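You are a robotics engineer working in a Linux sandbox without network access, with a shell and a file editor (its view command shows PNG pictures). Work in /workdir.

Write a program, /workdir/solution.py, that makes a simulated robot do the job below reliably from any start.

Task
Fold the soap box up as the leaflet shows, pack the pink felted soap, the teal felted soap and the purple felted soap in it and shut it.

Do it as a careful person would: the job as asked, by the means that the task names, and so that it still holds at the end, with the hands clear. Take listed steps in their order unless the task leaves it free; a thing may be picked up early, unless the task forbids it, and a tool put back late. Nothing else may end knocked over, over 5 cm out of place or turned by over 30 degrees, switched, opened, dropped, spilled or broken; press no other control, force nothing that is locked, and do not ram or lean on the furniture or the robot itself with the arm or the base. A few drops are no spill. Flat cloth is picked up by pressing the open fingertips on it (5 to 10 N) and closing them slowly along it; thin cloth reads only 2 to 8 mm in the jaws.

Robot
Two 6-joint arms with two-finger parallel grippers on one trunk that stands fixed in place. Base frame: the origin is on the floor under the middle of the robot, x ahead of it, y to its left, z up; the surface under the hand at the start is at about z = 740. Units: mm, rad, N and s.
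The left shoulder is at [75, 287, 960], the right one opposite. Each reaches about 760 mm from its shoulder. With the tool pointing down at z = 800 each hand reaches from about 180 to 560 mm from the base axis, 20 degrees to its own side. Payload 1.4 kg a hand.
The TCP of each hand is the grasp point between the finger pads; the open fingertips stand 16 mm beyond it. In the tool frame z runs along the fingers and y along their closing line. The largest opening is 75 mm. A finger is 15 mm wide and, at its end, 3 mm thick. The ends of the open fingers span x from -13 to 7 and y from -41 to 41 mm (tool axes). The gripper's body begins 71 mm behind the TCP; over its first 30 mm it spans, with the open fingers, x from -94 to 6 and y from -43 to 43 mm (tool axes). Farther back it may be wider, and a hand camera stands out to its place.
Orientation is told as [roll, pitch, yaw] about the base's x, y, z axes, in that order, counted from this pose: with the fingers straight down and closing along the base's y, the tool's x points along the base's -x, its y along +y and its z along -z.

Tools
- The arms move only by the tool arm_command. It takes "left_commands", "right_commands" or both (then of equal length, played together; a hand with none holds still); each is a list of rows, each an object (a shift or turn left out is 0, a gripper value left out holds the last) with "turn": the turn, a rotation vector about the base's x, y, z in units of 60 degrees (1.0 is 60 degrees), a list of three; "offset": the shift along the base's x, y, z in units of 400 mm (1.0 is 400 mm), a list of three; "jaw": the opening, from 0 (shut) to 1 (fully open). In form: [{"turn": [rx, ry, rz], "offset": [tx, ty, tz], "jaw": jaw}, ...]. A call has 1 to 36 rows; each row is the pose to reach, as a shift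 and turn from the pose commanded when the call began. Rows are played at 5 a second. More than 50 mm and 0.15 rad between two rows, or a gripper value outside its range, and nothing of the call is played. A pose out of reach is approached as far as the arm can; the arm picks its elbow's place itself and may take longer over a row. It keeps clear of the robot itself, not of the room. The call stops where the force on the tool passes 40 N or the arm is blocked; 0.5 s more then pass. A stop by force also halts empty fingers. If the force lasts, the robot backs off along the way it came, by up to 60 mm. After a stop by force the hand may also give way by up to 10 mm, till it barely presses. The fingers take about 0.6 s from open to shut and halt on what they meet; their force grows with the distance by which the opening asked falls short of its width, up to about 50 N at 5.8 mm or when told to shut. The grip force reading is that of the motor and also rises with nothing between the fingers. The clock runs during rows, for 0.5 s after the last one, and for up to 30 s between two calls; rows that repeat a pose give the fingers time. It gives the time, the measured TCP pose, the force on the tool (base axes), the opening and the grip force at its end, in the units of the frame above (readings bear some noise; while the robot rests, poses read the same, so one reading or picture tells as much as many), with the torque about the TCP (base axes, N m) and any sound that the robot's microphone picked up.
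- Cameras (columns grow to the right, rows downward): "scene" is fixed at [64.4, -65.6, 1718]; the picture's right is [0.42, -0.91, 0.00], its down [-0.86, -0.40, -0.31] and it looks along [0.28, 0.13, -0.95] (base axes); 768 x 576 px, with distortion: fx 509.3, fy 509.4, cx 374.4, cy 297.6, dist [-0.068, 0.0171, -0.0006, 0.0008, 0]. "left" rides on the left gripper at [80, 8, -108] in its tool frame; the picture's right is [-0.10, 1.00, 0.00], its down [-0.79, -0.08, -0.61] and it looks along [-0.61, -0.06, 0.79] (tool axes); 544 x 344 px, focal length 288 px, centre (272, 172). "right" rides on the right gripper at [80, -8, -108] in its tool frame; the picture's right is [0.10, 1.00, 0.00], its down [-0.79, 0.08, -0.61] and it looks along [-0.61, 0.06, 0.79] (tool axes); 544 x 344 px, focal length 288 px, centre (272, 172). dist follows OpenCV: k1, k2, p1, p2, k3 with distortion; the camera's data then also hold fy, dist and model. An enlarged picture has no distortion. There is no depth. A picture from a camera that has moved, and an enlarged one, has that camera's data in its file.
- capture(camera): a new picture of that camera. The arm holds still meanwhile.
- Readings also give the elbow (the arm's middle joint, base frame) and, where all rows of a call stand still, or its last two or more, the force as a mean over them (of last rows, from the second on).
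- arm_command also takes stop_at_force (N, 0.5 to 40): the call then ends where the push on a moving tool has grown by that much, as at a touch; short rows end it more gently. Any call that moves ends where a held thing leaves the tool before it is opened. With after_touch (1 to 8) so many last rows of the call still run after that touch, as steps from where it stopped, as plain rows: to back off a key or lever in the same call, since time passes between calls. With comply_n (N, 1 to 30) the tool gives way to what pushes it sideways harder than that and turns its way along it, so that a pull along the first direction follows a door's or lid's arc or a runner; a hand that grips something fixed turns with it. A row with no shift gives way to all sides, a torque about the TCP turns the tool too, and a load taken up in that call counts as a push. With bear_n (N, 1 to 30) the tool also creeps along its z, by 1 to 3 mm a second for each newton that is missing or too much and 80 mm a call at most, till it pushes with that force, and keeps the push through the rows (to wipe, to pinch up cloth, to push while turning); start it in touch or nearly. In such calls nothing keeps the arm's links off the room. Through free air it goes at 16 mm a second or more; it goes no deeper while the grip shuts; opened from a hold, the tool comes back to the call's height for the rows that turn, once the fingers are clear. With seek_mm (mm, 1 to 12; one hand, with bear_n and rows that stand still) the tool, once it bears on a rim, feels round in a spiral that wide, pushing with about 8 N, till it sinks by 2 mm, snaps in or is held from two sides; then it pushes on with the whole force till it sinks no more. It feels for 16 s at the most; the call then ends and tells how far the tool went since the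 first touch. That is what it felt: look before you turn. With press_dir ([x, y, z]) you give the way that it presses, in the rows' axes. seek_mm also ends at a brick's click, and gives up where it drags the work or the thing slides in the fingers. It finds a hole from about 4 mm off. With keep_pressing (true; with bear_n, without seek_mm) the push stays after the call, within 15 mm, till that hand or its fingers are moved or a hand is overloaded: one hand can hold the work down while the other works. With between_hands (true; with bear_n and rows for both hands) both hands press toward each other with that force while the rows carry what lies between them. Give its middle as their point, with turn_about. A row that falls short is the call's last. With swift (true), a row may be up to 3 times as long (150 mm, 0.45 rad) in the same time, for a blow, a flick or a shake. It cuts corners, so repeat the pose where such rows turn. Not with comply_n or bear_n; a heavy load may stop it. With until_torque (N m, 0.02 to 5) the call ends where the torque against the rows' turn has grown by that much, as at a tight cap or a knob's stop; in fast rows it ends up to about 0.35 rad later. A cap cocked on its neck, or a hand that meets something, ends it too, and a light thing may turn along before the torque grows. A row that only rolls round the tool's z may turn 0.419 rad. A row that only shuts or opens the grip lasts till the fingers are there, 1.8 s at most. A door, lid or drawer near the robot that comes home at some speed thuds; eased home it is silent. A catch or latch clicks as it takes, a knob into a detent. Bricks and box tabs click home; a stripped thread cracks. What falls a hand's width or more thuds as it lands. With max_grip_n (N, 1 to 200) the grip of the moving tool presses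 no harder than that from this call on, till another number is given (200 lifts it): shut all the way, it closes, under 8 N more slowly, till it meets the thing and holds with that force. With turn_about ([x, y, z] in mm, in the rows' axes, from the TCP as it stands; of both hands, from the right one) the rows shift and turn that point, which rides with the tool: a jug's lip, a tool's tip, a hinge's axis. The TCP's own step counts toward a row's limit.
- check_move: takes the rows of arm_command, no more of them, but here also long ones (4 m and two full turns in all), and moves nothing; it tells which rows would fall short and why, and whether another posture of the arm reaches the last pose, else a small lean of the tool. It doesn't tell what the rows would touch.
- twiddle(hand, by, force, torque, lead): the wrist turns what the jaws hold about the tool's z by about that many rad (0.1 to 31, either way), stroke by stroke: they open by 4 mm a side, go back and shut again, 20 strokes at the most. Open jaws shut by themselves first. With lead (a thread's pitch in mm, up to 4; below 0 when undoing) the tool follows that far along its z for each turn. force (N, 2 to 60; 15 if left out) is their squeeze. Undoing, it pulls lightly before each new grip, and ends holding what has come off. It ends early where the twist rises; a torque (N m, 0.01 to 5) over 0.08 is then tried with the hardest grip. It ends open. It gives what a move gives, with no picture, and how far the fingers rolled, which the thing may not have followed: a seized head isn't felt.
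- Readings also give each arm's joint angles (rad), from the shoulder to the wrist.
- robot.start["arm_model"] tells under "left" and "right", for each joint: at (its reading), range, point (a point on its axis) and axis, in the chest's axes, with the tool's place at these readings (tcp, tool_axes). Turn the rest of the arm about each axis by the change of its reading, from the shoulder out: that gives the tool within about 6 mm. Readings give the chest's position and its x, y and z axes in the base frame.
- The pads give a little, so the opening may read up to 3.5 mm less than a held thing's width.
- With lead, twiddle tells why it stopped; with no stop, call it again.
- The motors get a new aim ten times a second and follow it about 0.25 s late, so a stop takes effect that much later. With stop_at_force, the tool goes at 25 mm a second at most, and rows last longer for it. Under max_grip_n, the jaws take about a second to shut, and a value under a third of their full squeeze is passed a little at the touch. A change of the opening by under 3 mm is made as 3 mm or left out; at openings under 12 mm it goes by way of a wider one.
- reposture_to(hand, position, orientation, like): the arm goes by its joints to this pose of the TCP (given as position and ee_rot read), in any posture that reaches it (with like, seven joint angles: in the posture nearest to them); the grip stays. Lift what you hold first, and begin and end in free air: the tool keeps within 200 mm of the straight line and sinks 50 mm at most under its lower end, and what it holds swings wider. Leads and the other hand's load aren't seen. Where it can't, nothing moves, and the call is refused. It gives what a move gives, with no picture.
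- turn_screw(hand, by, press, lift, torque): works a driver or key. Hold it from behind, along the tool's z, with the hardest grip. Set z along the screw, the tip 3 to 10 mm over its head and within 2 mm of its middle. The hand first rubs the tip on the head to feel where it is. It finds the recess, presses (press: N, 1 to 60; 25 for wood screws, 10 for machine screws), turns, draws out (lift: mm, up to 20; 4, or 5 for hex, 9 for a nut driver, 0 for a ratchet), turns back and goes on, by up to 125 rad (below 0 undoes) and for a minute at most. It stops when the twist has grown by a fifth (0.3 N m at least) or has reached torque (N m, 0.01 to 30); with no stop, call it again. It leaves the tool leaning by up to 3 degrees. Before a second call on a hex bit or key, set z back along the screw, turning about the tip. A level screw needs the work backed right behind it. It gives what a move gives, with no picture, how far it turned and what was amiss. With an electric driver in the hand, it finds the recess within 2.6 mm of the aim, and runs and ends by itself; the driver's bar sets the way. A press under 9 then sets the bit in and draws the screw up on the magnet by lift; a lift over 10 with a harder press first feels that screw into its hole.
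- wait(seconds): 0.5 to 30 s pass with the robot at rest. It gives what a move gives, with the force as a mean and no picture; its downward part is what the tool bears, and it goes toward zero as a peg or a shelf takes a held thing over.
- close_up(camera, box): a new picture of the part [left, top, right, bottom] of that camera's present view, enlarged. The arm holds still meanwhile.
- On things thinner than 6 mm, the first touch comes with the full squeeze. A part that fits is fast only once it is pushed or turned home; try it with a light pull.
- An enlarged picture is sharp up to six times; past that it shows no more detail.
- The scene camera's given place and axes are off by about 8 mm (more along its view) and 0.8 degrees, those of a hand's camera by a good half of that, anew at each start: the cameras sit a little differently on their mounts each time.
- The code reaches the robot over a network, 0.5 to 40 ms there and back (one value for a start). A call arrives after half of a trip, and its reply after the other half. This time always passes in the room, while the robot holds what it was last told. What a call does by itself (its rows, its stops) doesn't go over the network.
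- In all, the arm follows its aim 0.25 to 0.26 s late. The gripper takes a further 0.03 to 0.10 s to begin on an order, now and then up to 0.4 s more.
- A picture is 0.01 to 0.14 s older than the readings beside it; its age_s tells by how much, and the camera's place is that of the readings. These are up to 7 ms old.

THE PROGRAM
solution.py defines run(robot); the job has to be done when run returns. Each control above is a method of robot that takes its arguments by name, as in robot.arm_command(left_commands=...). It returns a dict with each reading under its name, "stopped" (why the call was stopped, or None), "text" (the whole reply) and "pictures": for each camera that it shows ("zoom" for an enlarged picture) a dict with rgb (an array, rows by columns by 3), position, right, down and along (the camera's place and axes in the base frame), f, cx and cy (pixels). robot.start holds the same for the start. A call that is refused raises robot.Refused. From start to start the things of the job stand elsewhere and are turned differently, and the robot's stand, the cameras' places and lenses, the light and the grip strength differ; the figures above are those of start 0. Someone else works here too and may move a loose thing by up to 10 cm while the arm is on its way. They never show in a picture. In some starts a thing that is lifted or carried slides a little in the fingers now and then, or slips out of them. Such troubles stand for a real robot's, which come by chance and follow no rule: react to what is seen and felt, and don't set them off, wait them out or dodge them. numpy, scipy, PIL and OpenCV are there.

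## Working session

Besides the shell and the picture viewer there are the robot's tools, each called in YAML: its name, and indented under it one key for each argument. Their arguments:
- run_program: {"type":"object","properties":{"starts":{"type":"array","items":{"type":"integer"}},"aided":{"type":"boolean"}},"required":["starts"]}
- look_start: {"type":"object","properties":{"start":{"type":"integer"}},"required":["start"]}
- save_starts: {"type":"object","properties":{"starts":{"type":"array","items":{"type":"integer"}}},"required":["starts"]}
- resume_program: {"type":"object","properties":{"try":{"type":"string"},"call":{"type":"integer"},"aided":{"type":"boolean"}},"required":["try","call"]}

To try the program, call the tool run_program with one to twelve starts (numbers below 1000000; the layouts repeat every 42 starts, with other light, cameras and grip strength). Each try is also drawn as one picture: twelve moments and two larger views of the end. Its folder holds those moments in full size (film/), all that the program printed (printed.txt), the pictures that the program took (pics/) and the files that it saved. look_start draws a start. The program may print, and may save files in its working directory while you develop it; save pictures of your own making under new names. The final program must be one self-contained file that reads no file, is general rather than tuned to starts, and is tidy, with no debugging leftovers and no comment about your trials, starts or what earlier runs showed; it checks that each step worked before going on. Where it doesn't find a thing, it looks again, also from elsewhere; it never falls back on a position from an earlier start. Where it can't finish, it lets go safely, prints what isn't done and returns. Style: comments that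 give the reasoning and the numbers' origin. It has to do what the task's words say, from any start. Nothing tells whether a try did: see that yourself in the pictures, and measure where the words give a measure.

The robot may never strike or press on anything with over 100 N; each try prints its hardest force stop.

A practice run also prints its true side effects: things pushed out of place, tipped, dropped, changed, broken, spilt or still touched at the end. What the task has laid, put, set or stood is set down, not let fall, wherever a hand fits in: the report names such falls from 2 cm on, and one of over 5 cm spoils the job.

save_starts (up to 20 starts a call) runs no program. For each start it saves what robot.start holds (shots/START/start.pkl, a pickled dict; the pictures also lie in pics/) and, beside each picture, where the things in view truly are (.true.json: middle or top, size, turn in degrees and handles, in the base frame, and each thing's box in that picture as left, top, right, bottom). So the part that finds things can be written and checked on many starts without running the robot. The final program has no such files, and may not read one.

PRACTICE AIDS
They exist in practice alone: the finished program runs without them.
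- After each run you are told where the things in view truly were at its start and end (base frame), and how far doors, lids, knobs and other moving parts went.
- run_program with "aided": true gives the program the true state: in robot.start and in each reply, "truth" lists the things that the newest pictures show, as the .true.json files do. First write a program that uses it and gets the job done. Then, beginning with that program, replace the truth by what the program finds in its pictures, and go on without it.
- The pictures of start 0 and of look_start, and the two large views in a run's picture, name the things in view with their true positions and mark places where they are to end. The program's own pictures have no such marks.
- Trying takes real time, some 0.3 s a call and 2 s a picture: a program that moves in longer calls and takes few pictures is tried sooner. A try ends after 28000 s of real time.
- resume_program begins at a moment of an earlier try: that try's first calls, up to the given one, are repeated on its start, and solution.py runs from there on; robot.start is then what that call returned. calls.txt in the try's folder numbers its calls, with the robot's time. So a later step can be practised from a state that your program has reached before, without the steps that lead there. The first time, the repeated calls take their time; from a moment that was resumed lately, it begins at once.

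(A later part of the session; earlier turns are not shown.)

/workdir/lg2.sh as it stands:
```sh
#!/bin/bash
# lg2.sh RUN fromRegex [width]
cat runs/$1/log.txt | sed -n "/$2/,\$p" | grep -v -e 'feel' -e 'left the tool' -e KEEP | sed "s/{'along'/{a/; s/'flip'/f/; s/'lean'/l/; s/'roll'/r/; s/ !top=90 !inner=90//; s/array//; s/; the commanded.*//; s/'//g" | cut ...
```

```bash
cd /workdir; cat src/d_move.py src/h_run.py
```

```text
# ---------------------------------------------------------------- moving

# N m per radian by which a joint falls short of its command, and the degrees that friction eats.
STIFFNESS = vec(76, 76, 76, 9, 9, 9)
FRICTION = np.radians([0.25, 0.6, 0.5, 0.3, 0.25, 0.25])
TIP = 16.0
OTHER = dict(zip(HANDS, HANDS[::-1]))


def beads(a, b, radius, count):
    return [[*(vec(*a) + (vec(*b) - a) * f), radius] for f in np.linspace(0, 1, count)]


@functools.cache
def link_spheres(hand, opening):
    y = opening / 2
    tool = beads([-20, 0, -115], [80, -8 * SIDE[hand], -108], 10, 6)
    tool += [[90, -8 * SIDE[hand], -120, 22], [-80, 0, -110, 20]]
    for x in (-12, -44, -78):
        tool += beads([x, -28, -82], [x, 28, -82], 21, 3) + beads([x, -y - 10, -62], [x, y + 10, -62], 19, 2)
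    for k in (-1, 1):
        tool += [[-3, k * (y + 1), 8, 8], [-5, k * (y + 3), -10, 11], [-8, k * (y + 6), -32, 15],
                 [-32, k * (y + 6), -35, 16]]
    return [np.array(shape) for shape in (
        beads([0, 0, 0], [0, 0, 264], 42, 6),
        beads([0, 0, 0], [50, 0, 60], 48, 2) + beads([60, 0, 60], [215, 0, 60], 36, 5),
        beads([0, 0, 0], [35, 0, 0], 44, 2) + beads([62, 0, -40], [80, 0, -76], 42, 2),
        beads([0, 0, 0], [0, 0, -60], 38, 3), tool)]


def arm_spheres(hand, q, opening=75):
    """Spheres (x, y, z, radius) that fill an arm; from the 14th on the hand, the last eight its fingers."""
    shapes = link_spheres(hand, round(opening))
    spheres = np.vstack(shapes)
    spheres[:, :3] = np.vstack([s[:, :3] @ R.T + p for s, (p, R) in zip(shapes, links(hand, q)[1:])])
    return spheres


def body_room(spheres):
    """Distance of wrist and hand from where the controller stops them before the robot's own body."""
    s = spheres[13:]
    return (s[:, 0] - s[:, 3] - np.where(s[:, 2] - s[:, 3] < 880, 160, 135)).min()


def gap(a, b):
    """Least distance between two sets of spheres."""
    return (cdist(a[:, :3], b[:, :3]) - a[:, 3:] - b[:, 3]).min(initial=1000)


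def panel_grid(name):
    corners = np.array(PANELS[name][3], float)
    axes = [np.linspace(lo + 0.5, hi - 0.5, int((hi - lo) / 14) + 2) for lo, hi in zip(corners.min(0), corners.max(0))]
    grid = np.array(list(itertools.product(*axes)))
    grid = np.vstack([grid[inside(corners, grid)], corners])
    return np.c_[grid, np.full(len(grid), CARD / 2)]


PANEL_GRIDS = {name: panel_grid(name) for name in NAMES}


def card_points(box, names=NAMES):
    placed = box.placed()
    return np.vstack([PANEL_GRIDS[n] @ placed[n][0].T + placed[n][1] for n in names])


def card_spheres(box, without=None, names=NAMES):
    """The raised parts of these panels as small spheres, without one panel and what hangs on it."""
    x = card_points(box, [name for name in names if without not in lineage(name)])
    x = x[x[:, 2] > TABLE + 6]
    return np.c_[x, np.full(len(x), 2.0)]


class Pose:
    """The tool point `at` lies at x, with tool axes R, and pushes with `force`; all in the base frame."""

    def __init__(self, x, R, at=(0, 0, TIP), force=(0, 0, 0)):
        self.x, self.R, self.at, self.force = vec(*x), R, vec(*at), vec(*force)

    def shifted(self, by, force=(0, 0, 0)):
        return Pose(self.x + by, self.R, self.at, force)

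    def withdrawn(self, back, up=0):
        return self.shifted(EZ * up - self.R[:, 2] * back)

    def pushing(self, force=(0, 0, 0)):
        return Pose(self.x, self.R, self.at, force)

    def toward(self, other, f):
        start = self.x + self.R @ (other.at - self.at)
        return Pose(start + (other.x - start) * f, rot(rotvec(other.R @ self.R.T) * f) @ self.R, other.at,
                    self.force + (other.force - self.force) * f)

    def joints(self, hand):
        return inverse(hand, self.x - self.R @ self.at, self.R)

    def command(self, hand):
        """The joints are springs: aiming past the pose by torque over stiffness gives the force."""
        q = self.joints(hand)
        if q is None:
            raise Mishap("a pose is out of reach")
        return q + jacobian(hand, q, self.x)[:3].T @ self.force / 1000 / STIFFNESS if self.force.any() else q


class Rig:
    """The robot, moved in true places."""

    def __init__(self, robot):
        self.robot, self.reading = robot, robot.start
        self.believe(Belief())
        self.sent, self.asked, self.lead, self.goal = {}, {}, {}, {}
        self.holding, self.unsure, self.seated, self.gains = {}, {}, {}, {}
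        self.flattened, self.heard, self.fresh, self.vacated = set(), "", None, None
        self.jaw = {h: self.opening(h) for h in HANDS}
        # Until the leaflet is found, it is taken to stand as near as it can without touching the blank.
        self.fixtures, self.bare, self.home = leaflet_spheres(Spot(0, (550, 200), 0)), False, None
        self.resume()
        self.scene = self.view("scene", robot.start["pictures"]["scene"])
        self.parks = {h: self.parking(h) for h in HANDS}

    def believe(self, belief):
        self.belief = belief
        KNOWN_ERRORS.update({hand: belief.arm_errors(hand) for hand in HANDS})

    @property
    def box(self):
        return self.belief.box

    def parking(self, hand):
        """Joint angles with the arm swung aside, as little as leaves the bench in the scene camera's sight."""
        bench = self.scene.project(vec(*itertools.product(range(220, 700, 30), range(-380, 560, 30), [TABLE])))

        def aside(swing):
            R = turn(EZ, -swing * SIDE[hand])
            return inverse(hand, shoulder(hand) + R @ [230, 0, 40], R @ DOWN)

        def cost(swing):
            self.scene.cover(arm_spheres(hand, aside(swing)))
            return (~self.scene.shows(bench)).sum() + swing / 5

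        return aside(min((52, 80, 105, 130), key=cost))

    def resume(self):
        """Rows count from the last command, which a stop replaces: an absolute move makes it known again."""
        for h in HANDS:
            for tries_left in (2, 1, 0):
                q = np.clip(self.read_joints(h), Q_MIN + 0.04, Q_MAX - 0.04)
                p, R = forward(h, q, NO_ERRORS)
                try:
                    self.reading = self.robot.reposture_to(
                        hand=h, position=p.tolist(), orientation=Rotation.from_matrix(R @ DOWN).as_euler("xyz").tolist(),
                        like=np.insert(q, 2, 0).tolist())
                    break
                except self.robot.Refused:
                    if not tries_left:
                        raise
                    self.reading = self.robot.arm_command(**{h + "_commands": [{"offset": [0, 0, k / 80]} for k in range(7)]})
            self.sent[h], self.asked[h], self.lead[h] = q, q, np.zeros(6)
            self.goal[h] = Pose(*forward(h, q), at=(0, 0, 0))

    def read_joints(self, hand):
        return np.array(self.reading[hand + "_joint angles"])[[0, 1, 3, 4, 5, 6]]

    def flex(self, hand):
        """Under load the links give by a further 8 % of what the motors give, which no reading shows."""
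        return 0.08 * (self.read_joints(hand) - self.asked[hand])

    def joints(self, hand):
        return self.read_joints(hand) + self.flex(hand)

    def pose(self, hand, at=(0, 0, TIP)):
        p, R = forward(hand, self.joints(hand))
        return Pose(p + R @ at, R, at)

    def push(self, hand, at):
        """The force at a tool point that would explain how far it has stayed behind its command."""
        q = self.joints(hand)
        J = jacobian(hand, q, self.pose(hand, at).x)[:3]
        return 1000 * np.linalg.solve(J / STIFFNESS @ J.T, J @ (self.asked[hand] - q))

    def opening(self, hand):
        return self.reading[hand + "_gripper_width"]

    def spheres(self, hand):
        return arm_spheres(hand, self.joints(hand), self.opening(hand))

    def view(self, camera, picture):
        arm = (self.read_joints(camera), self.flex(camera)) if camera in HANDS else ()
        view = View(picture, camera, self.gains.get(camera, 1), BENCH["edge"], *arm)
        view.correct(self.belief.state)
        view.cover(np.vstack([self.spheres(h) for h in HANDS]))
        return view

    def look(self, camera):
        return self.view(camera, self.robot.capture(camera=camera)["pictures"][camera])

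    def overview(self):
        """The scene camera's picture, enlarged round the card."""
        self.scene.correct(self.belief.state)
        px = self.scene.project(card_points(self.box))
        part = np.clip([px.min(0) - 18, px.max(0) + 18], 0, self.scene.tan.shape[::-1]).astype(int)
        return self.view("scene", self.robot.close_up(camera="scene", box=part.ravel().tolist())["pictures"]["zoom"])

    def observe(self, *hands, mm=20, deg=5):
        """Finds the box again, and the creases that are `unsure`, with the scene camera and these hands'."""
        views = [self.overview(), *map(self.look, hands)]
        belief = self.belief.followed(views, self.unsure, mm, deg)
        found, total = agreement(belief.box, views)
        seen(self, views, belief, found / (total + 1))  #D
        if found < 0.5 * total + 10:
            raise Mishap("the box is not as expected")
        self.believe(belief)
        self.unsure = {}

    def play(self, paths, jaws=None, again=3):
        """Plays joint angles for one or both hands, and openings: a row for each, or more if it is far."""
        jaws, rows, self.fresh = jaws or {}, [], None
        origin = dict(self.sent)
        for i, ends in enumerate(zip(*paths.values())):
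            last, count = dict(self.sent), 1
            for h, q in zip(paths, ends):
                self.command(h, q)
                # A row may be 50 mm and 0.15 rad long.
                fine = [forward(h, q, NO_ERRORS) for q in np.linspace(last[h], self.sent[h], 5)]
                for (p0, R0), (p1, R1) in zip(fine, fine[1:]):
                    size = max(np.linalg.norm(p1 - p0) / 42, np.linalg.norm(rotvec(R1 @ R0.T)) / 0.125)
                    count = max(count, int(4 * size) + 1)
            rows += [(i, {h: last[h] + (self.sent[h] - last[h]) * (k + 1) / count for h in paths}) for k in range(count)]
        for first in range(0, len(rows), 36):
            call = {h + "_commands": [] for h in paths}
            for h in paths:
                p0, R0 = forward(h, rows[first - 1][1][h] if first else origin[h], NO_ERRORS)
                for i, joints in rows[first:first + 36]:
                    p, R = forward(h, joints[h], NO_ERRORS)
                    row = {"offset": ((p - p0) / 400).tolist(), "turn": (rotvec(R @ R0.T) / (np.pi / 3)).tolist()}
                    call[h + "_commands"].append(row | ({"jaw": float(np.clip(jaws[h][i] / 75, 0, 1))} if h in jaws else {}))
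            trouble = self.send(**call)
            if trouble:
                # A panel that turns between the fingers counts as a thing that has left them: go on from there.
                slip = re.search(r"row (\d+).*left the tool", trouble)
                if not (slip and again):
                    raise Mishap("a move was cut short")
                i = rows[min(first + int(slip.group(1)), len(rows)) - 1][0]
                return self.play({h: paths[h][i:] for h in paths}, {h: jaws[h][i:] for h in jaws}, again - 1)

    def send(self, tool="arm_command", **call):
        """Makes a call; returns its text if it was cut short."""
        try:
            self.reading = getattr(self.robot, tool)(**call)
        except self.robot.Refused:
            self.resume()
            raise
        text = self.reading["text"]
        self.heard += "".join(re.findall("heard:.*", text))
        if self.reading["stopped"] or "out of reach" in text:
            self.resume()
            return text

    def command(self, hand, q):
        """Notes the joint angles to send. A joint stays behind by its friction, so they lead by that much."""
        lead = self.lead[hand]
        self.lead[hand] = lead + np.clip(2 * (q - self.asked[hand]), np.minimum(-FRICTION - lead, 0),
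                                         np.maximum(FRICTION - lead, 0))
        self.sent[hand] = np.clip(q + self.lead[hand], Q_MIN + 0.01, Q_MAX - 0.01)
        self.asked[hand] = self.sent[hand] - self.lead[hand]

    def follow(self, hand, steps, jaws=None):
        """Plays one row for each pose and opening.

        If the other hand holds the card down, it answers most of every level push with the opposite one.
        """
        paths, hold = {hand: steps}, self.holding.get(OTHER[hand])
        if hold:
            paths[OTHER[hand]] = [hold.pushing(hold.force - step.force * [0.7, 0.7, 0]) for step in steps]
        if jaws is not None:
            self.jaw[hand] = jaws[-1]
        self.together(paths, None if jaws is None else {hand: jaws})

    def together(self, paths, jaws=None):
        self.play({h: [step.command(h) for step in steps] for h, steps in paths.items()}, jaws)
        self.goal |= {h: steps[-1] for h, steps in paths.items()}
        trace(self, paths)  #D

    def move(self, hand, *poses, speed=12, rate=4, jaw=None):
        """Straight moves through the poses, at most `speed` mm and `rate` degrees a row."""
        steps = []
        for start, pose in zip((self.goal[hand], *poses), poses):
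            (p0, R0), (p1, R1) = forward(hand, start.command(hand)), forward(hand, pose.command(hand))
            turned = np.degrees(np.linalg.norm(rotvec(R1 @ R0.T)))
            count = int(max(np.linalg.norm(p1 - p0) / speed, turned / rate)) + 1
            steps += [start.toward(pose, (k + 1) / count) for k in range(count)]
        self.follow(hand, steps, None if jaw is None else np.linspace(self.jaw[hand], jaw, len(steps) + 1)[1:])

    def grip(self, hand, opening, force=200, rows=3):
        """Works the fingers alone and returns their opening."""
        self.jaw[hand] = opening = float(np.clip(opening, 0, 75))
        if "passed its limit" in (self.send(**{hand + "_commands": [{"jaw": opening / 75}] * rows}, max_grip_n=force) or ""):
            raise Mishap("the fingers have jammed")
        trace(self, [hand])  #D
        return self.opening(hand)

    def wait(self, seconds):
        if self.send("wait", seconds=seconds):
            raise Mishap("a hand was overloaded")

    def settle(self, hand, within=0.8):
        """In free air: adds to the command what the joints have fallen short by."""
        goal = self.goal[hand]
        for _ in range(4):
            if np.linalg.norm(self.pose(hand, goal.at).x - goal.x) < within:
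                return
            short = self.asked[hand] - self.joints(hand)
            self.lead[hand] = np.clip(self.lead[hand] + short, -3 * FRICTION, 3 * FRICTION)
            self.play({hand: [self.asked[hand]]})
        if np.linalg.norm(self.pose(hand, goal.at).x - goal.x) > 12:
            self.resume()
            raise Mishap("a hand does not get to its place")

    def feel(self, hand):
        """The hand bears on a known height. That corrects the arm's model, and with it the force."""
        goal = self.goal[hand]
        felt = self.pose(hand, goal.at).x
        error = goal.x[2] - felt[2]
        log('   feel', hand[0], error)  #D
        if abs(error) < 14:
            self.belief.learn_height(hand, error_effects(hand, self.joints(hand), felt, KNOWN_ERRORS[hand])[2], error)
            self.believe(self.belief)
            if abs(error) > 2:
                self.follow(hand, [goal] * 2)

    def clearance(self, hand, q, obstacles, opening=75):
        """Distance of an arm from the robot's trunk, the obstacles and a floor as high as the soaps and baskets."""
        s = arm_spheres(hand, q, opening)
        low = s[13:][s[13:, 2] - s[13:, 3] < 900]
        return min((s[:, 2] - s[:, 3]).min() - TABLE - 35, (low[:, 0] - low[:, 3]).min(initial=1000) - 130,
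                   gap(s, obstacles))

    def obstacles(self, hand, carrying=False):
        """A soap stands out from the fingers, so with one the card counts as thicker."""
        return np.vstack([self.fixtures, card_spheres(self.box) + [0, 0, 0, 14 * carrying],
                          self.spheres(OTHER[hand]) + [0, 0, 0, 12]])

    def park(self, *hands):
        for hand in hands or HANDS:
            if abs(self.asked[hand] - self.parks[hand]).max() > 0.2:
                self.travel(hand, self.parks[hand])

    def travel(self, hand, target, jaw=None, carrying=False):
        """Goes by the joints to a pose or joint angles, round whatever is in the way; there it sets the opening."""
        end = target.joints(hand) if isinstance(target, Pose) else target
        if joint_room(end) < 0:
            raise Mishap("a pose is out of reach")
        obstacles, dice = self.obstacles(hand, carrying), np.random.default_rng(0)

        def room(q):
            return self.clearance(hand, q, obstacles, self.opening(hand)) if joint_room(q) >= 0 else -1000

        def shifted(q, by, back=0):
            p, R = forward(hand, q)
            return inverse(hand, p + by - R[:, 2] * back, R)

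        def way_out(q):
            """Small steps from a tight place, each the one that gains the most room."""
            way = [q]
            while room(q) < 24 and len(way) < 14:
                q = max([shifted(q, EZ * 10), shifted(q, 0, 10), *(q + dice.normal(0, 0.018, (30, 6)))], key=room)
                if room(q) <= room(way[-1]):
                    break
                way.append(q)
            return way

        first, last = way_out(np.clip(self.joints(hand), Q_MIN, Q_MAX)), way_out(end)[::-1]
        a, b = first[-1], last[0]
        need = min(20, room(a) - 4, room(b) - 4)

        def free(a, b):
            return all(room(q) >= need for q in np.linspace(a, b, int(abs(b - a).max() / 0.05) + 2)[1:-1])

        def routes():
            yield []
            for height in (40, 90, 150):
                yield [shifted(a, EZ * height), shifted(b, EZ * height)]
            for k in range(600):
                up = [shifted(q, EZ * dice.uniform(0, 120) + dice.normal(0, 25, 3), dice.uniform(0, 60)) for q in (a, b)]
                middle = (a + b) / 2 + dice.normal(0, 0.35, 6) - [0, 0.3, 0, 0, 0, 0] if k % 8 else self.parks[hand]
                yield [up[0] if k % 3 else a, middle, up[1] if k % 5 else b]

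        for route in routes():
            stops = [a, *route, b]
            if all(joint_room(q) > 0.03 and room(q) >= need for q in route) and all(map(free, stops, stops[1:])):
                break
        else:
            raise Mishap("there is no free way for the " + hand + " arm")
        path, jaws = [*first[1:], *route, *last], None
        if jaw is not None and abs(jaw - self.jaw[hand]) > 1:
            jaws = {hand: [self.jaw[hand]] * len(path) + [jaw] * 3}
            path, self.jaw[hand] = path + [end] * 3, jaw
        self.play({hand: path}, jaws)
        self.goal[hand] = target if isinstance(target, Pose) else Pose(*forward(hand, end), at=(0, 0, 0))


# ---------------------------------------------------------------- the job

ATTEMPTS = 10


def locate_box(rig):
    """Searches all the bench for the box, with the arms out of the way."""
    rig.park()
    try:
        return rig.observe(mm=25)
    except Mishap:
        spot = find_box(rig.look("scene"), rig.box)
    log('find_box', *spot)  #D
    if spot.quality < 0.5:
        raise Mishap("the box is not to be seen")
    rig.belief.put(Box(spot.xy, spot.yaw, rig.box.angles))
    rig.observe(mm=30, deg=6)


def calibrate(rig, hand):
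    """Three looks at the blank, each with another roll of the wrist, tell the errors of an arm and its camera."""
    poses, views = viewpoints(rig, hand, rig.box.world([0, 0, 0])), []
    for share in (0.03, 0.5, 0.97):
        rig.travel(hand, poses[int(share * len(poses))], jaw=75)
        views.append(rig.look(hand))
    rig.gains[hand], tips = white_balance(views), finger_tips(views)
    if tips is not None:
        rig.belief.learn_mount(views[0], tips)
    for view in views:
        view.balance(rig.gains[hand])
        view.correct(rig.belief.state)
        view.cover(view.arms)
    for view in views:
        belief, match = rig.belief.calibrated(view)
        rig.believe(belief)
        log(' calibrate', hand, match * 100, np.degrees(rig.belief.arm_errors(hand)[:6]), rig.belief.arm_errors(hand)[6:9], rig.box.xy, tips is None)  #D
        if match < 0.65:
            raise Mishap("the blank is not where it was")
        view.correct(belief.state)
        rig.bare |= bare_bench(view)
    # The robot's head and arms may hide the near part of the bench from the scene camera.
    for y in (150, 400) if hand == "left" else (-50,):
        poses = viewpoints(rig, hand, vec(BENCH["edge"] + 110, y, TABLE))
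        for pose in poses[len(poses) // 4::len(poses) // 2 + 1]:
            rig.travel(hand, pose)
            rig.bare |= bare_bench(rig.look(hand))
    rig.park(hand)


def find_fixtures(rig, view, margin=0):
    rig.bare |= bare_bench(view)
    leaflet, BENCH["edge"] = find_leaflet(view), bench_edge(view, bare_bench(view))
    log(' edge', BENCH["edge"], *leaflet)  #D
    if leaflet.quality > 0.6:
        rig.fixtures = leaflet_spheres(leaflet) + [0, 0, 0, margin]


def survey(rig):
    """Finds the blank and the leaflet, and calibrates the arms."""
    rig.believe(Belief())
    rig.park()
    view = rig.look("scene")
    rig.gains["scene"] = white_balance([view])
    view.balance(rig.gains["scene"])
    blank = find_box(view, rig.box)
    if blank.quality < 0.5:
        raise Mishap("the blank is not to be seen")
    rig.belief.put(Box(blank.xy, blank.yaw))
    # An arm that is not yet calibrated may be 25 mm off.
    find_fixtures(rig, view, 15)
    rig.observe(mm=30, deg=6)
    for hand in HANDS:
        calibrate(rig, hand)
    found, total = agreement(rig.box, [rig.overview()])
    if found < 0.55 * total:
        raise Mishap("the blank has been moved")
    view = rig.look("scene")
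    find_fixtures(rig, view)
    bench = bench_map(view)
    rig.bare |= bench.drawn(bench.outlines(rig.box), bench.corner, rig.bare.shape) > 0


def back_off(rig):
    """Lets go of the card and takes both hands out of the way, as far as that can be done."""
    rig.holding.clear()
    for hand in HANDS:
        if rig.pose(hand).x[2] < TABLE + 230:
            with contextlib.suppress(Mishap, rig.robot.Refused):
                rig.move(hand, rig.pose(hand))
                draw_out(rig, hand, min(rig.opening(hand) + 16, 75), 45, 20)
    for hand in HANDS * 2:
        with contextlib.suppress(Mishap, rig.robot.Refused):
            rig.park(hand)


def persist(rig, step, *arguments):
    """Does a step; after a mishap it backs off, finds the box again and goes on from what it sees."""
    for attempt in range(ATTEMPTS):
        try:
            if attempt and step is not survey:
                locate_box(rig)
            return step(rig, *arguments)
        except (Mishap, rig.robot.Refused) as mishap:
            reason = mishap
            log('MISHAP', rig.robot.n, str(mishap)[:200])  #D
            back_off(rig)
    raise GiveUp(reason)


STEPS = [("finding the blank", survey),
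         ("the side walls", fold_sides),
         *((f"the {side} {end} ear", fold_ear, f"{side} {end} ear") for end in ("front", "back") for side in ("far", "near")),
         ("the front wall", fold_front),
         ("the back wall", fold_back),
         *((f"the {side} wing", fold_upright, side + " wing") for side in ("near", "far")),
         ("the flap", fold_flap),
         ("packing the soaps", pack),
         ("shutting the lid", shut)]


def run(robot):
    return dev_run(robot, globals())  #D
    rig = Rig(robot)
    for done, (_, *step) in enumerate(STEPS):
        try:
            persist(rig, *step)
        except GiveUp as reason:
            print(f"Stopped because {reason}. Not done: {', '.join(name for name, *_ in STEPS[done:])}.")
            return
    back_off(rig)
    print("The box is folded, packed and shut.")
```

```bash
cd /workdir; for s in 1 11 14 28; do echo "== $s"; ./lg2.sh 098_start$s 'STEP 6' 230 | sed '/STEP 7/q' | head -50; done
```

```text
== 1
STEP 6 the front wall
434   seen 447 171 4  !FFE=98 0.85 | (446 171 4) 
room 71 3.5 20 (([445., 155.]), 8.0)
plan moving the box 83.8 left {a: 0, f: -1, l: 0, r: 35}
438   seen 447 169 4  !FFE=98 0.87 | (446 171 4) 
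451   seen 445 154 8 near=83 !FFE=98 0.87 | (443 155 9) 
plan the top 3.5 left {a: -15, f: -1, l: 7, r: 35}
454   seen 446 154 8  !FFE=98 0.89 | (443 155 9) 
R top l -1 7 8 10N,7,8 7N,8,7 9N,7,5 8N,3,1 13N,0,-4
485   seen 448 161 7 top=9 !FFE=98 0.88 | (445 163 8) top=5 inner=5
plan the top 3.5 left {a: -15, f: -1, l: 7, r: 35}
R top l -1 7 6 8N,6,6 11N,5,4 7N,5,3 8N,4,-0 12N,-1,-5
512   seen 448 160 8 top=19 !inner=0 !FFE=98 0.89 | (447 162 9) top=8 inner=12
plan the top 3.5 left {a: -15, f: -1, l: 7, r: 35}
R top l -1 7 8 9N,6,5 10N,4,2 8N,1,-2 8N,0,-5 9N,-1,-7
539   seen 449 162 9 top=28 !inner=0 !FFE=98 0.89 | (447 163 10) inner=24
plan the front wall 3.5 right {a: 0, f: -1, l: 24, r: 35} {tilt: 30, away: 90, spin: 60} {tilt: 42, away: 120, spin: 150}
543   seen 447 163 9  !top=28 !inner=0 !FFE=98 0.88 | (447 163 10) 
558 carried (447 163 10) front=69 top=6 inner=17
564 roll 45 45 [ 5.  33.7] 3 (447 163 10) 
565 roll 30 42 [ 5.2 34.4] 3 (447 163 10) 
569 roll 15 39 [ 6.4 37.8] 9 (447 163 10) NFE=104 front=92 top=24 inner=78 FFE=109
572 roll 5 35 [ 9.7 42.9] 19 (447 163 10) 
  TEXT 573 [stopped in row 3 (right hand): the force on the tool passed its limit at 79 N (the readings are from after the stop)]
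MISHAP 575 a move was cut short
584   seen 438 180 9 front=44 top=55 inner=56 !NFE=90 !FFE=98 0.89 | (437 180 9) 
plan the front wall 3.5 right {a: 0, f: -1, l: 24, r: 35} {tilt: 30, away: 90, spin: 60} {tilt: 42, away: 120, spin: 150}
587   seen 437 180 9  !front=44 !top=55 !inner=56 !FFE=98 0.87 | (437 180 9) NFE=88 front=52 top=11 inner=73 FFE=89
597 roll 45 45 [ 3.3 25. ] 3 (437 180 9) 
598 roll 30 42 [ 3.  26.8] 3 (437 180 9) 
600 roll 15 39 [ 2.6 27.9] 3 (437 180 9) NFE=91 front=91 top=15 inner=105 FFE=91
601 roll 5 35 [ 2.5 29.3] 4 (437 180 9) 
602 roll 0 28 [ 3.  30.5] 6 (437 180 9) 
608 roll 0 20 [ 0.5 23.1] 10 (436 176 9) near=87 top=32 inner=124 far=87
609 roll 0 13 [ 1.  20.3] 10 (436 176 9) 
614 roll 0 10 [0.8 5. ] 7 (435 175 10) top=56
625 ridge 20 [-77.2 -87.7  53.1] (435 175 10) top=59 inner=120
627 jaws 7 (435 175 10) 
629 jaws 12 (435 175 10) top=69 inner=110
633 ridge 28 [-77.2 -86.9  50.5] (435 174 10) FFE=90
635 jaws 7 (435 174 10) near=88 top=73 inner=108
  TEXT 636 ["right hand out of reach, approached as far as the arm can: row 1 (row 1: the arm cant take that pose from this posture; short by 0.0 mm and 0.07 rad)", heard: click, click]
639 jaws 12 (435 174 10) top=84 inner=95 far=89
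646   seen 437 174 10 front=88 top=91 inner=90  0.90 | (435 174 10) 
STEP 7 the back wall
== 11
STEP 6 the front wall
plan the top 7.0 left {a: -15, f: -1, l: 7, r: 35}
448   seen 440 123 -11   0.94 | (439 126 -11) 
R top l -1 7 9 10N,9,8 8N,10,8 9N,8,5 8N,6,2 13N,0,-5
478   seen 447 128 -12 top=10  0.94 | (447 130 -12) top=6 inner=5
plan the top 7.0 left {a: -15, f: -1, l: 7, r: 35}
R top l -1 7 8 7N,10,7 9N,8,5 9N,5,2 7N,2,-1 10N,-0,-5
505   seen 448 130 -11 top=19 !inner=0 0.94 | (448 131 -12) top=8 inner=13
plan the top 7.0 left {a: -15, f: -1, l: 7, r: 35}
R top l -1 7 9 9N,8,5 8N,6,2 8N,3,-1 7N,0,-4 7N,-1,-7
531   seen 449 135 -11 top=28 !NFE=99 !inner=0 0.94 | (449 135 -11) inner=23
plan the front wall 7.8 right {a: 0, f: -1, l: 15, r: 35} {tilt: 30, away: 90, spin: 60} {tilt: 42, away: 120, spin: 150}
535   seen 449 136 -11  !NFE=99 !top=28 !inner=0 0.94 | (449 135 -11) 
554 carried (449 135 -11) front=74 top=5 inner=12
560 roll 45 45 [ 1.4 31.4] 3 (449 135 -11) 
561 roll 30 42 [ 1.9 34.9] 3 (449 135 -11) 
565 roll 15 39 [ 3.6 41.4] 11 (449 135 -11) NFE=117 front=93 top=27 inner=68 FFE=119
568 roll 5 35 [ 4.4 49. ] 19 (449 135 -11) 
569 roll 0 28 [ 4.3 51.7] 19 (449 135 -11) 
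571 roll 0 20 [ 4.6 51.3] 19 (449 135 -11) NFE=113 top=7 inner=93 FFE=116
572 roll 0 13 [ 4.  51.8] 19 (449 135 -11) 
574 roll 0 10 [ 4.6 52.1] 19 (449 135 -11) near=85 NFE=111 top=1 inner=102 far=86 FFE=114
584 ridge 20 [-71.5 -89.5  59.4] (449 136 -11) near=83 NFE=93 front=86 top=22 inner=90 far=84 FFE=89
586 jaws 7 (449 136 -11) NFE=90 top=24 inner=94
588 jaws 12 (449 136 -11) inner=90
591 ridge 28 [-71.5 -91.1  59.4] (449 136 -11) front=84
593 jaws 7 (449 136 -10) inner=93
595 jaws 12 (449 136 -10) top=26
  TEXT 598 [stopped in row 12 (left hand): the arm was blocked (hand on something outside)]
MISHAP 600 a move was cut short
609   seen 446 162 -11 front=49 top=32 inner=75 !near=90 0.66 | (453 160 -10) 
610   seen 446 161 -11  !near=90 !front=49 !inner=75 0.66 | (453 160 -10) 
room 15 7.8 20 (([430., 125.]), -4.0)
plan moving the box 29.8 left {a: 0, f: 1, l: 0, r: 35}
614   seen 449 161 -11  !near=90 !top=32 !inner=75 !far=90 0.71 | (453 160 -10) front=53 top=13 inner=56
627   seen 441 125 -3 near=95 !top=32 !inner=75 !far=90 0.58 | (433 124 -4) 
plan the front wall 7.8 right {a: 0, f: -1, l: 15, r: 35} {tilt: 30, away: 90, spin: 60} {tilt: 42, away: 120, spin: 150}
630   seen 429 124 -5  !near=95 !top=32 !inner=75 !far=90 0.64 | (433 124 -4) 
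641 roll 45 45 [ 1.3 27.9] 3 (433 124 -4) 
642 roll 30 42 [ 1.6 28.9] 3 (433 124 -4) 
644 roll 15 39 [ 1.6 33.7] 4 (433 124 -4) NFE=98 front=91 top=20 inner=89 FFE=98
645 roll 5 35 [ 2.1 35.6] 5 (433 124 -4) 
651 roll 0 28 [ 0.9 30.7] 12 (433 124 -4) 
654 roll 0 20 [ 0. 21.] 14 (431 124 -4) near=87 NFE=90 top=35 inner=123 far=87 FFE=90
655 roll 0 13 [ 1.1 14.2] 11 (431 124 -4) 
660 roll 0 10 [-0.2 10.7] 8 (430 122 -4) top=56 inner=121
  TEXT 672 [heard: click, click]
673 ridge 20 [-73.3 -84.1  51.6] (430 121 -4) near=89 front=90 top=80 inner=100 far=89
675 jaws 7 (430 121 -4) 
677 jaws 12 (430 121 -4) 
== 14
STEP 6 the front wall
383   seen 382 127 -5   0.98 | (379 128 -6) 
room 71 -0.3 20 None
plan the top -0.3 left {a: -15, f: -1, l: 0, r: 35}
387   seen 382 127 -5   0.97 | (379 128 -6) 
R top l -1 0 10 10N,7,9 7N,6,9 8N,5,6 7N,-0,-0 18N,-7,-51
416   seen 385 136 -5 top=5  0.96 | (383 138 -5) top=4
418   seen 385 137 -5   0.97 | (383 138 -5) 
room 71 -0.3 20 None
plan the top -0.3 left {a: -15, f: -1, l: 0, r: 35}
422   seen 386 137 -5   0.96 | (383 138 -5) 
R top l -1 0 7 9N,6,7 8N,4,4 8N,-0,-1 11N,-2,-6 9N,-1,-7
451   seen 386 141 -4 top=15 !inner=0 0.97 | (384 142 -4) inner=11 top=6
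453   seen 386 141 -4  !inner=0 !top=15 0.97 | (384 142 -4) 
room 71 -0.3 20 None
plan the top -0.3 left {a: -15, f: -1, l: 0, r: 35}
457   seen 387 141 -4  !inner=0 !top=15 0.97 | (384 142 -4) 
R top l -1 0 7 7N,5,3 8N,1,-2 10N,-3,-6 7N,-1,-7 10N,-2,-9
483   seen 386 143 -4 top=25 !inner=0 0.96 | (384 144 -4) inner=23
plan the front wall 9.0 right {a: 0, f: -1, l: 32, r: 35} {tilt: 30, away: 90, spin: 60} {tilt: 33, away: 60, spin: 30}
487   seen 387 144 -4  !inner=0 !top=25 0.96 | (384 144 -4) 
505 carried (385 145 -4) inner=12 top=3 front=77
511 roll 45 45 [-0.7 34.9] 3 (385 145 -4) 
512 roll 30 42 [ 0.2 36.7] 5 (385 145 -4) 
516 roll 15 39 [ 4.9 44.4] 18 (385 145 -4) NFE=122 near=81 inner=70 top=22 front=94 FFE=127
518 roll 5 35 [ 5.3 50.3] 19 (385 145 -4) 
519 roll 0 28 [ 7.  53.7] 19 (385 145 -4) 
521 roll 0 20 [ 7.4 54.5] 19 (385 145 -4) inner=74 top=19
522 roll 0 13 [ 7.9 52.7] 19 (385 145 -4) 
524 roll 0 10 [ 8.4 54.8] 19 (385 145 -4) inner=70 top=22
  TEXT 533 [left hand out of reach, approached as far as the arm can: row 23 (row 23: the arm would meet the other arm; short by 6.0 mm and 0.017 rad)]
MISHAP 535 a move was cut short
  TEXT 541 [right hand out of reach, approached as far as the arm can: row 4 (row 4: the arm would meet the other arm; short by 4.0 mm and 0.0 rad)]
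546   seen 389 159 -3 front=48 top=25 inner=16 !NFE=90 !near=90 !FFE=90 !far=90 0.34 | (388 184 -3) 
find_box 0.8 [392. 180.] -3
548   seen 390 182 -3 front=53 top=29 inner=22 !NFE=90 !near=90 !FFE=90 !far=90 0.77 | (388 184 -3) 
549   seen 390 182 -3  !NFE=90 !near=90 !inner=22 !top=29 !front=53 !FFE=90 !far=90 0.78 | (388 184 -3) 
room 1 9.0 20 (([385., 125.]), -4.0)
plan moving the box 21.2 left {a: 30, f: 1, l: 0, r: 35}
553   seen 391 184 -3  !NFE=90 !near=90 !inner=22 !top=29 !far=90 0.70 | (388 184 -3) NFE=96 inner=42 top=10 front=54 FFE=91
565   seen 391 124 -3 near=81 !NFE=90 !inner=22 !top=29 !far=90 0.86 | (389 124 -4) 
plan the front wall 7.1 right {a: 0, f: -1, l: 32, r: 35} {tilt: 30, away: 90, spin: 60} {tilt: 42, away: 60, spin: 150}
568   seen 391 125 -4  !NFE=90 !inner=22 !top=29 !far=90 0.85 | (389 124 -4) near=84 far=82
579 roll 45 45 [-2.9 31.2] 3 (389 124 -4) 
580 roll 30 42 [-2.2 31.9] 3 (389 124 -4) 
584 roll 15 39 [ 1.4 39.3] 13 (389 125 -4) NFE=112 inner=78 top=20 front=92 FFE=106
587 roll 5 35 [ 3.2 43.5] 19 (389 125 -4) 
588 roll 0 28 [ 2.6 45.1] 19 (389 125 -4) 
590 roll 0 20 [-0.1 13.6] 15 (389 125 -4) NFE=90 near=88 inner=127 top=36 front=90 FFE=90 far=87
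594 roll 0 13 [0.8 2.9] 7 (389 125 -4) 
== 28
STEP 6 the front wall
373   seen 396 124 -8   0.95 | (395 124 -8) 
room 58 6.1 20 (([385.,  80.]), 0.0)
plan moving the box 83.8 left {a: 0, f: -1, l: 0, r: 35}
377   seen 396 122 -8   0.96 | (395 124 -8) 
391   seen 388 78 0 near=82  0.94 | (386 78 0) 
plan the top 6.1 left {a: -15, f: -1, l: 7, r: 35}
394   seen 388 77 0   0.95 | (386 78 0) 
R top l -1 7 8 10N,6,7 7N,7,6 9N,4,4 8N,1,1 24N,-1,-52
421   seen 395 79 -0 top=7  0.96 | (395 81 0) top=5 inner=2
plan the top 6.1 left {a: -15, f: -1, l: 7, r: 35}
R top l -1 7 6 11N,3,3 10N,3,3 8N,1,-0 12N,-4,-7 10N,-4,-7
448   seen 396 82 0 top=18 !inner=0 0.94 | (396 82 0) inner=13
plan the top 6.1 left {a: -15, f: -1, l: 7, r: 35}
R top l -1 7 7 9N,4,3 8N,2,0 8N,-1,-3 7N,-2,-6 8N,-4,-8
474   seen 397 81 1 top=28 !inner=0 0.96 | (397 81 1) top=7 inner=24
plan the front wall 2.9 right {a: 0, f: -1, l: 32, r: 35} {tilt: 30, away: 90, spin: 60} {tilt: 42, away: 60, spin: 150}
478   seen 397 82 1  !top=28 !inner=0 0.94 | (397 81 1) 
500 carried (397 81 1) front=76 top=4 inner=12
506 roll 45 45 [ 0.5 34.7] 3 (397 81 1) 
507 roll 30 42 [ 1.7 35. ] 4 (397 81 1) 
511 roll 15 39 [ 6.4 45.2] 19 (397 81 1) near=81 NFE=121 front=94 top=23 inner=69 FFE=124
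512 roll 5 35 [ 5.6 46.3] 19 (397 81 1) 
513 roll 0 28 [ 6.4 49.2] 19 (397 81 1) 
515 roll 0 20 [ 6.3 49. ] 19 (397 82 1) top=15 inner=79
516 roll 0 13 [ 5.6 48.6] 19 (397 82 1) 
518 roll 0 10 [ 5.2 48. ] 19 (397 82 1) near=83 top=12 inner=84
529 ridge 20 [ 65.3 -88.7  60.9] (398 83 2) NFE=102 front=92 top=22 inner=71 FFE=106
531 jaws 7 (398 83 1) top=27
533 jaws 12 (398 83 1) inner=69
536 ridge 28 [ 64.5 -86.9  58.9] (398 83 1) top=36 inner=60
538 jaws 7 (398 83 1) top=38 inner=58
540 jaws 12 (398 83 1) NFE=104
  TEXT 543 [stopped in row 14 (left hand): the arm was blocked (hand on something outside)]
MISHAP 545 a move was cut short
554   seen 389 97 1 front=53 top=32 inner=75 !near=90 !NFE=90 !far=90 !FFE=90 0.67 | (396 98 1) 
plan the front wall 6.5 right {a: 0, f: -1, l: 32, r: 35} {tilt: 30, away: 90, spin: 60} {tilt: 42, away: 60, spin: 150}
557   seen 393 98 1  !near=90 !far=90 !top=32 !inner=75 0.74 | (396 98 1) NFE=93 front=54 top=22 inner=47 FFE=90
567 roll 45 45 [ 0.4 28.6] 3 (396 98 1) 
568 roll 30 42 [ 1.3 28.2] 3 (396 98 1) 
573 roll 15 39 [ 3.2 36.4] 6 (396 100 1) NFE=101 front=92 top=31 inner=70 FFE=101
576 roll 5 35 [4.1 7.8] 6 (396 100 1) 
580 roll 0 28 [1.9 5.5] 3 (396 100 1) 
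585 roll 0 20 [-1.9  5.5] 3 (395 96 1) near=87 NFE=90 far=87 top=41 inner=123 FFE=90
592 roll 0 13 [-1.5  5.3] 3 (395 96 1) 
597 roll 0 10 [-2.6  4.5] 3 (394 95 2) top=58
607 ridge 20 [ 65.2 -86.   56.3] (394 95 2) top=59 inner=120
609 jaws 7 (394 95 2) 
611 jaws 12 (393 94 2) front=90 top=70 inner=106
614 ridge 28 [ 65.  -77.6  47.5] (393 94 2) 
```

```bash
cd /workdir; for s in 10 12 18 24 23; do echo "== $s"; ./lg2.sh 098_start$s 'STEP 6' 170 | sed '/STEP 7/q' | grep -v -e '^R top' -e '^plan' -e '^room' | sed -n '/carried/,$p' | head -34; done
```

```text
== 10
533 carried (389 260 -8) front=74 top=18 inner=1
542 roll 45 45 [19.3 47. ] 3 (389 260 -8) 
545 roll 30 42 [22.1 50.9] 9 (389 260 -8) 
549 roll 15 39 [22.4 53.6] 19 (389 260 -8) NFE=100 front=92 top=57 inner=9 FFE=114
550 roll 5 35 [21.  56.5] 19 (389 260 -8) 
551 roll 0 28 [26.1 58.1] 19 (389 260 -8) 
  TEXT 552 [stopped in row 2 (right hand): the force on the tool passed its limit at 49 N (the readings are from after the stop)]
MISHAP 554 a move was cut short
563   seen 392 254 -7 front=50 top=58 inner=58 !NFE=89 !FFE=91 !FBE=105 0.96 | (390 251 -7) 
566   seen 389 252 -7  !top=58 !inner=58 !FBE=105 0.89 | (390 251 -7) NFE=88 front=53 top=46 inner=24 FFE=89
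579 roll 45 45 [20.8 47.6] 3 (390 251 -7) 
582 roll 30 42 [25.7 48.6] 9 (390 251 -7) 
586 roll 15 39 [22.9 50.5] 19 (390 251 -7) near=87 NFE=99 front=91 top=74 inner=20 FFE=100
587 roll 5 35 [18.  51.6] 19 (390 251 -7) 
588 roll 0 28 [17.2 54.4] 19 (390 251 -7) 
590 roll 0 20 [16.3 52.7] 19 (390 251 -7) top=78
591 roll 0 13 [17.7 52.9] 19 (390 251 -7) 
593 roll 0 10 [17.3 50. ] 19 (390 251 -7) near=89 top=80 far=89
604 ridge 20 [ 68.  -88.2  55.9] (390 251 -7) NFE=90 front=85 top=86 inner=22 FFE=89
606 jaws 7 (390 251 -7) 
608 jaws 12 (390 250 -6) top=88
611 ridge 28 [ 67.8 -87.9  53.9] (390 250 -6) top=92
613 jaws 7 (390 250 -6) 
615 jaws 12 (389 250 -6) 
  TEXT 617 [stopped in row 32 (left hand): the arm was blocked (hand on something outside)]
MISHAP 619 a move was cut short
628   seen 393 269 -7 front=51 top=57 inner=57 !near=90 !FBE=105 0.91 | (392 265 -6) near=82
631   seen 392 268 -7  !near=90 !inner=57 !FBE=105 0.83 | (392 265 -6) NFE=87 front=53 top=54 far=87
644 roll 45 45 [19.7 47.5] 3 (392 265 -6) 
647 roll 30 42 [24.7 49.3] 8 (392 265 -6) 
651 roll 15 39 [22.  52.4] 18 (392 265 -6) near=87 NFE=99 front=91 top=73 inner=20 FFE=100
653 roll 5 35 [19.2 52.9] 19 (392 265 -6) 
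654 roll 0 28 [16.3 54.7] 19 (392 265 -6) 
656 roll 0 20 [16.9 54.8] 19 (392 265 -6) top=78
== 12
568 carried (422 150 -8) front=77 top=2 inner=13
574 roll 45 45 [ 1.3 32.9] 3 (422 150 -8) 
575 roll 30 42 [ 3.9 34.7] 3 (422 150 -8) 
579 roll 15 39 [ 6.5 46.1] 15 (422 150 -8) near=74 NFE=134 front=99 top=16 inner=64 far=76 FFE=140
581 roll 5 35 [ 9.2 52. ] 19 (422 150 -8) 
582 roll 0 28 [10.7 55.3] 19 (422 150 -8) 
584 roll 0 20 [11.9 57.2] 19 (423 151 -8) NFE=142 front=101 FFE=143
585 roll 0 13 [12.9 57.2] 19 (423 151 -8) 
587 roll 0 10 [18.2 57.8] 19 (423 151 -8) near=70 NFE=153 front=105 top=21 inner=55 far=70 FFE=151
597 ridge 20 [-74.8 -85.5  52.7] (423 151 -8) near=65 NFE=150 front=108 top=17 inner=46 far=64 FFE=148
599 jaws 7 (423 151 -8) top=20 far=63
601 jaws 12 (423 151 -8) near=62 front=110
604 ridge 28 [-71.9 -76.1  41.9] (423 151 -8) near=49 NFE=161 front=121 top=18 inner=36 far=49 FFE=161
606 jaws 7 (423 151 -8) near=44 front=125 far=44
608 jaws 12 (423 151 -8) near=38 NFE=156 front=128 far=38 FFE=156
  TEXT 611 ["left hand out of reach, approached as far as the arm can: row 8 (row 8: the arm would meet the robots body; short by 4.0 mm and 0.017 rad)"]
MISHAP 613 a move was cut short
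622   seen 430 162 -8 front=62 top=24 inner=15 !near=90 !NFE=90 !far=90 !FFE=90 0.42 | (427 160 -8) near=29 NFE=97
find_box 0.7 [428. 160.] -9
624   seen 430 162 -8 front=62 top=24 inner=15 !near=90 !NFE=90 !far=90 !FFE=90 0.42 | (427 160 -8) 
MISHAP 624 the box is not as expected
625   seen 431 163 -8 front=62 top=24 inner=15 !near=90 !NFE=90 !far=90 !FFE=90 0.42 | (427 160 -8) 
find_box 0.7 [428. 160.] -9
627   seen 430 162 -8 front=62 top=24 inner=15 !near=90 !NFE=90 !far=90 !FFE=90 0.42 | (427 160 -8) 
MISHAP 627 the box is not as expected
628   seen 431 162 -8 front=62 top=24 inner=15 !near=90 !NFE=90 !far=90 !FFE=90 0.42 | (427 160 -8) 
find_box 0.7 [428. 160.] -9
630   seen 431 162 -8 front=62 top=24 inner=15 !near=90 !NFE=90 !far=90 !FFE=90 0.42 | (427 160 -8) 
MISHAP 630 the box is not as expected
631   seen 431 162 -8 front=62 top=24 inner=15 !near=90 !NFE=90 !far=90 !FFE=90 0.42 | (427 160 -8) 
find_box 0.7 [428. 160.] -9
633   seen 431 162 -8 front=62 top=24 inner=15 !near=90 !NFE=90 !far=90 !FFE=90 0.42 | (427 160 -8) 
MISHAP 633 the box is not as expected
634   seen 431 162 -8 front=62 top=24 inner=15 !near=90 !NFE=90 !far=90 !FFE=90 0.42 | (427 160 -8) 
== 18
743 carried (377 201 -11) front=76 top=6 inner=10
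749 roll 45 45 [ 3.  33.3] 3 (377 201 -11) 
750 roll 30 42 [ 4.7 33.5] 3 (377 201 -11) 
754 roll 15 39 [ 7. 44.] 14 (377 201 -11) near=76 front=98 NFE=132 top=26 far=78 inner=55 FFE=142
757 roll 5 35 [10.2 50.8] 19 (377 201 -11) 
758 roll 0 28 [11.6 54.2] 19 (377 201 -11) 
760 roll 0 20 [23.9 55.3] 19 (377 201 -11) near=68 front=107 NFE=155 top=37 far=68 inner=34 FFE=154
761 roll 0 13 [29.5 52.6] 19 (377 201 -11) 
763 roll 0 10 [32.7 49.4] 19 (377 201 -11) near=54 front=117 NFE=158 far=54 inner=31 FFE=159
774 ridge 20 [ 64.1 -80.5  45.7] (377 201 -11) near=46 front=124 NFE=161 top=32 far=46 FFE=161
776 jaws 7 (377 201 -11) near=42 front=126 NFE=159 top=37 far=42 FFE=158
778 jaws 12 (377 201 -11) near=38 front=128 NFE=156 far=38 FFE=155
781 ridge 28 [ 63.9 -75.4  35.6] (377 201 -11) near=22 front=136 NFE=153 top=32 far=22 inner=25 FFE=153
783 jaws 7 (377 201 -11) near=15 front=139 top=28 far=15
785 jaws 12 (377 201 -11) near=8 front=141 NFE=144 top=25 far=8 FFE=144
788 ridge 34 [ 58.2 -74.9  26.2] (377 201 -11) near=-0 NFE=104 top=24 far=0 FFE=96
790 jaws 7 (377 201 -11) 
792 jaws 12 (377 201 -11) 
799   seen 379 213 -11 front=91 top=91 inner=90 !near=90 !NFE=90 !far=90 !FFE=90 0.47 | (381 211 -11) near=12 front=100 NFE=65 top=19 far=14 FFE=59
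MISHAP 799 the box is not as expected
804   seen 378 211 -11 front=73 top=32 inner=75 !near=90 !NFE=90 !far=90 !FFE=90 0.51 | (381 211 -11) 
find_box 0.7 [412. 212.] -3
806   seen 379 211 -11 front=73 top=32 inner=75 !near=90 !NFE=90 !far=90 !FFE=90 0.52 | (381 211 -11) 
809   seen 378 213 -11  !near=90 !front=73 !NFE=90 !top=32 !far=90 !inner=75 !FFE=90 0.39 | (381 211 -11) 
MISHAP 809 the box is not as expected
814   seen 378 211 -11  !near=90 !front=73 !NFE=90 !top=32 !far=90 !inner=75 !FFE=90 0.50 | (381 211 -11) 
find_box 0.7 [412. 212.] -3
816   seen 379 211 -11  !near=90 !front=73 !NFE=90 !top=32 !far=90 !inner=75 !FFE=90 0.52 | (381 211 -11) 
819   seen 378 213 -11  !near=90 !front=73 !NFE=90 !top=32 !far=90 !inner=75 !FFE=90 0.39 | (381 211 -11) 
MISHAP 819 the box is not as expected
824   seen 378 211 -11  !near=90 !front=73 !NFE=90 !top=32 !far=90 !inner=75 !FFE=90 0.51 | (381 211 -11) 
find_box 0.7 [412. 212.] -3
826   seen 379 211 -11  !near=90 !front=73 !NFE=90 !top=32 !far=90 !inner=75 !FFE=90 0.52 | (381 211 -11) 
829   seen 378 213 -11  !near=90 !front=73 !NFE=90 !top=32 !far=90 !inner=75 !FFE=90 0.39 | (381 211 -11) 
== 24
563 carried (418 155 8) front=73 top=4 inner=14
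569 roll 45 45 [ 5.2 32.3] 3 (418 155 8) 
570 roll 30 42 [ 5.9 35.4] 3 (418 155 8) 
572 roll 15 39 [ 6.1 35.8] 4 (418 155 8) NFE=100 front=91 top=20 inner=84 FFE=111
575 roll 5 35 [ 5.7 42.1] 13 (418 155 8) 
579 roll 0 28 [ 2.8 15.4] 10 (418 155 8) 
584 roll 0 20 [0.4 8.9] 7 (414 150 8) near=87 NFE=90 top=42 inner=123 FFE=90
588 roll 0 13 [1.3 6.2] 3 (414 150 8) 
593 roll 0 10 [-0.3  5.1] 3 (414 149 8) top=58 inner=120 far=88
  TEXT 602 [heard: click, click]
604 ridge 20 [-69.7 -80.   48.5] (414 149 8) front=90 top=80 inner=100
606 jaws 7 (414 149 8) 
608 jaws 12 (414 149 8) 
615   seen 410 146 7 front=68 top=24 inner=15  0.76 | (412 148 8) 
626 roll 45 45 [ 3.1 19.7] 3 (412 148 8) 
627 roll 30 42 [ 3.4 20. ] 3 (412 148 8) 
629 roll 15 39 [ 3.3 20.9] 3 (412 148 8) 
630 roll 5 35 [ 3.2 19.9] 3 (412 148 8) 
631 roll 0 28 [ 3.1 20.6] 3 (412 148 8) 
633 roll 0 20 [ 2.8 19.3] 3 (412 148 8) 
634 roll 0 13 [ 2.2 14. ] 3 (412 148 8) 
636 roll 0 10 [ 2.3 13.5] 3 (412 148 8) top=79
647 ridge 20 [-69.2 -81.8  50.7] (412 147 8) 
649 jaws 7 (412 147 8) top=81
651 jaws 12 (412 147 8) 
655 ridge 28 [-66.7 -81.8  50.4] (412 147 8) near=89 top=91 inner=90
657 jaws 7 (412 147 8) 
659 jaws 12 (412 147 8) 
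  TEXT 662 [stopped in row 30 (left hand): the arm was blocked (hand on something outside)]
MISHAP 664 a move was cut short
673   seen 409 147 8 front=46 top=52 inner=53  0.81 | (411 147 8) 
676   seen 409 146 8  !front=46 !top=52 !inner=53 0.71 | (411 147 8) top=93 inner=86 far=90
686 roll 45 45 [ 3.7 20.9] 3 (411 147 8) 
687 roll 30 42 [ 3.3 22.2] 3 (411 147 8) 
== 23
531 carried (372 97 -8) front=80 top=5 inner=7
537 roll 45 45 [-0.3 30.5] 3 (372 97 -8) 
538 roll 30 42 [ 1.6 33.1] 3 (372 97 -8) 
542 roll 15 39 [ 3.2 44.1] 13 (372 97 -8) near=79 NFE=125 front=95 top=28 inner=59 far=81 FFE=138
545 roll 5 35 [ 4.2 51.6] 19 (372 97 -8) 
546 roll 0 28 [ 5.5 53.7] 19 (372 97 -8) 
548 roll 0 20 [ 4.9 53.7] 19 (373 97 -8) top=16 inner=74 FFE=131
549 roll 0 13 [ 5.7 53.5] 19 (373 97 -8) 
551 roll 0 10 [ 5.6 53.7] 19 (373 97 -8) near=81 top=14 inner=78
560 ridge 20 [-70.6 -88.1  59.9] (373 98 -8) NFE=104 front=92 top=25 inner=61 FFE=106
562 jaws 7 (373 98 -8) top=27 inner=60
564 jaws 12 (373 98 -8) inner=56
567 ridge 28 [-71.8 -87.1  56.6] (373 98 -8) NFE=102 inner=58 FFE=102
569 jaws 7 (373 98 -8) 
571 jaws 12 (373 98 -8) 
574 ridge 34 [-72.4 -87.   56.2] (373 98 -8) NFE=104 top=35 inner=53 FFE=104
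576 jaws 7 (373 98 -8) 
578 jaws 12 (373 98 -8) top=37 inner=51
585   seen 377 95 -7 front=83 top=88 inner=89 !near=90 !far=90 0.45 | (378 121 -7) NFE=94 front=55 top=18 inner=43 FFE=92
MISHAP 585 the box is not as expected
590   seen 376 121 -7 front=52 top=28 inner=72 !near=90 !far=90 0.78 | (378 121 -7) 
591   seen 376 120 -7  !near=90 !top=28 !inner=72 !far=90 0.79 | (378 121 -7) 
595   seen 376 122 -7  !near=90 !top=28 !inner=72 !far=90 0.53 | (378 121 -7) 
610   seen 374 88 -8 near=83 !top=28 !inner=72 !far=90 0.85 | (374 91 -8) 
613   seen 375 89 -8  !top=28 !inner=72 !far=90 0.85 | (374 91 -8) near=84
623 roll 45 45 [ 0.7 28.9] 3 (374 91 -8) 
624 roll 30 42 [ 0.7 31.7] 3 (374 91 -8) 
628 roll 15 39 [ 2.4 40.2] 10 (374 91 -8) NFE=107 front=92 top=28 inner=69 FFE=101
631 roll 5 35 [ 1.4 42.2] 19 (374 91 -8) 
632 roll 0 28 [ 0.7 20.2] 17 (374 91 -8) 
634 roll 0 20 [ 1.  16.8] 15 (374 91 -8) near=87 NFE=90 front=90 top=47 inner=114 far=87 FFE=90
635 roll 0 13 [0.7 5.3] 11 (374 91 -8) 
637 roll 0 10 [0.5 5.2] 6 (374 91 -8) top=54 inner=122
650 ridge 20 [-73.6 -84.7  55. ] (373 91 -7) top=60 inner=119
```

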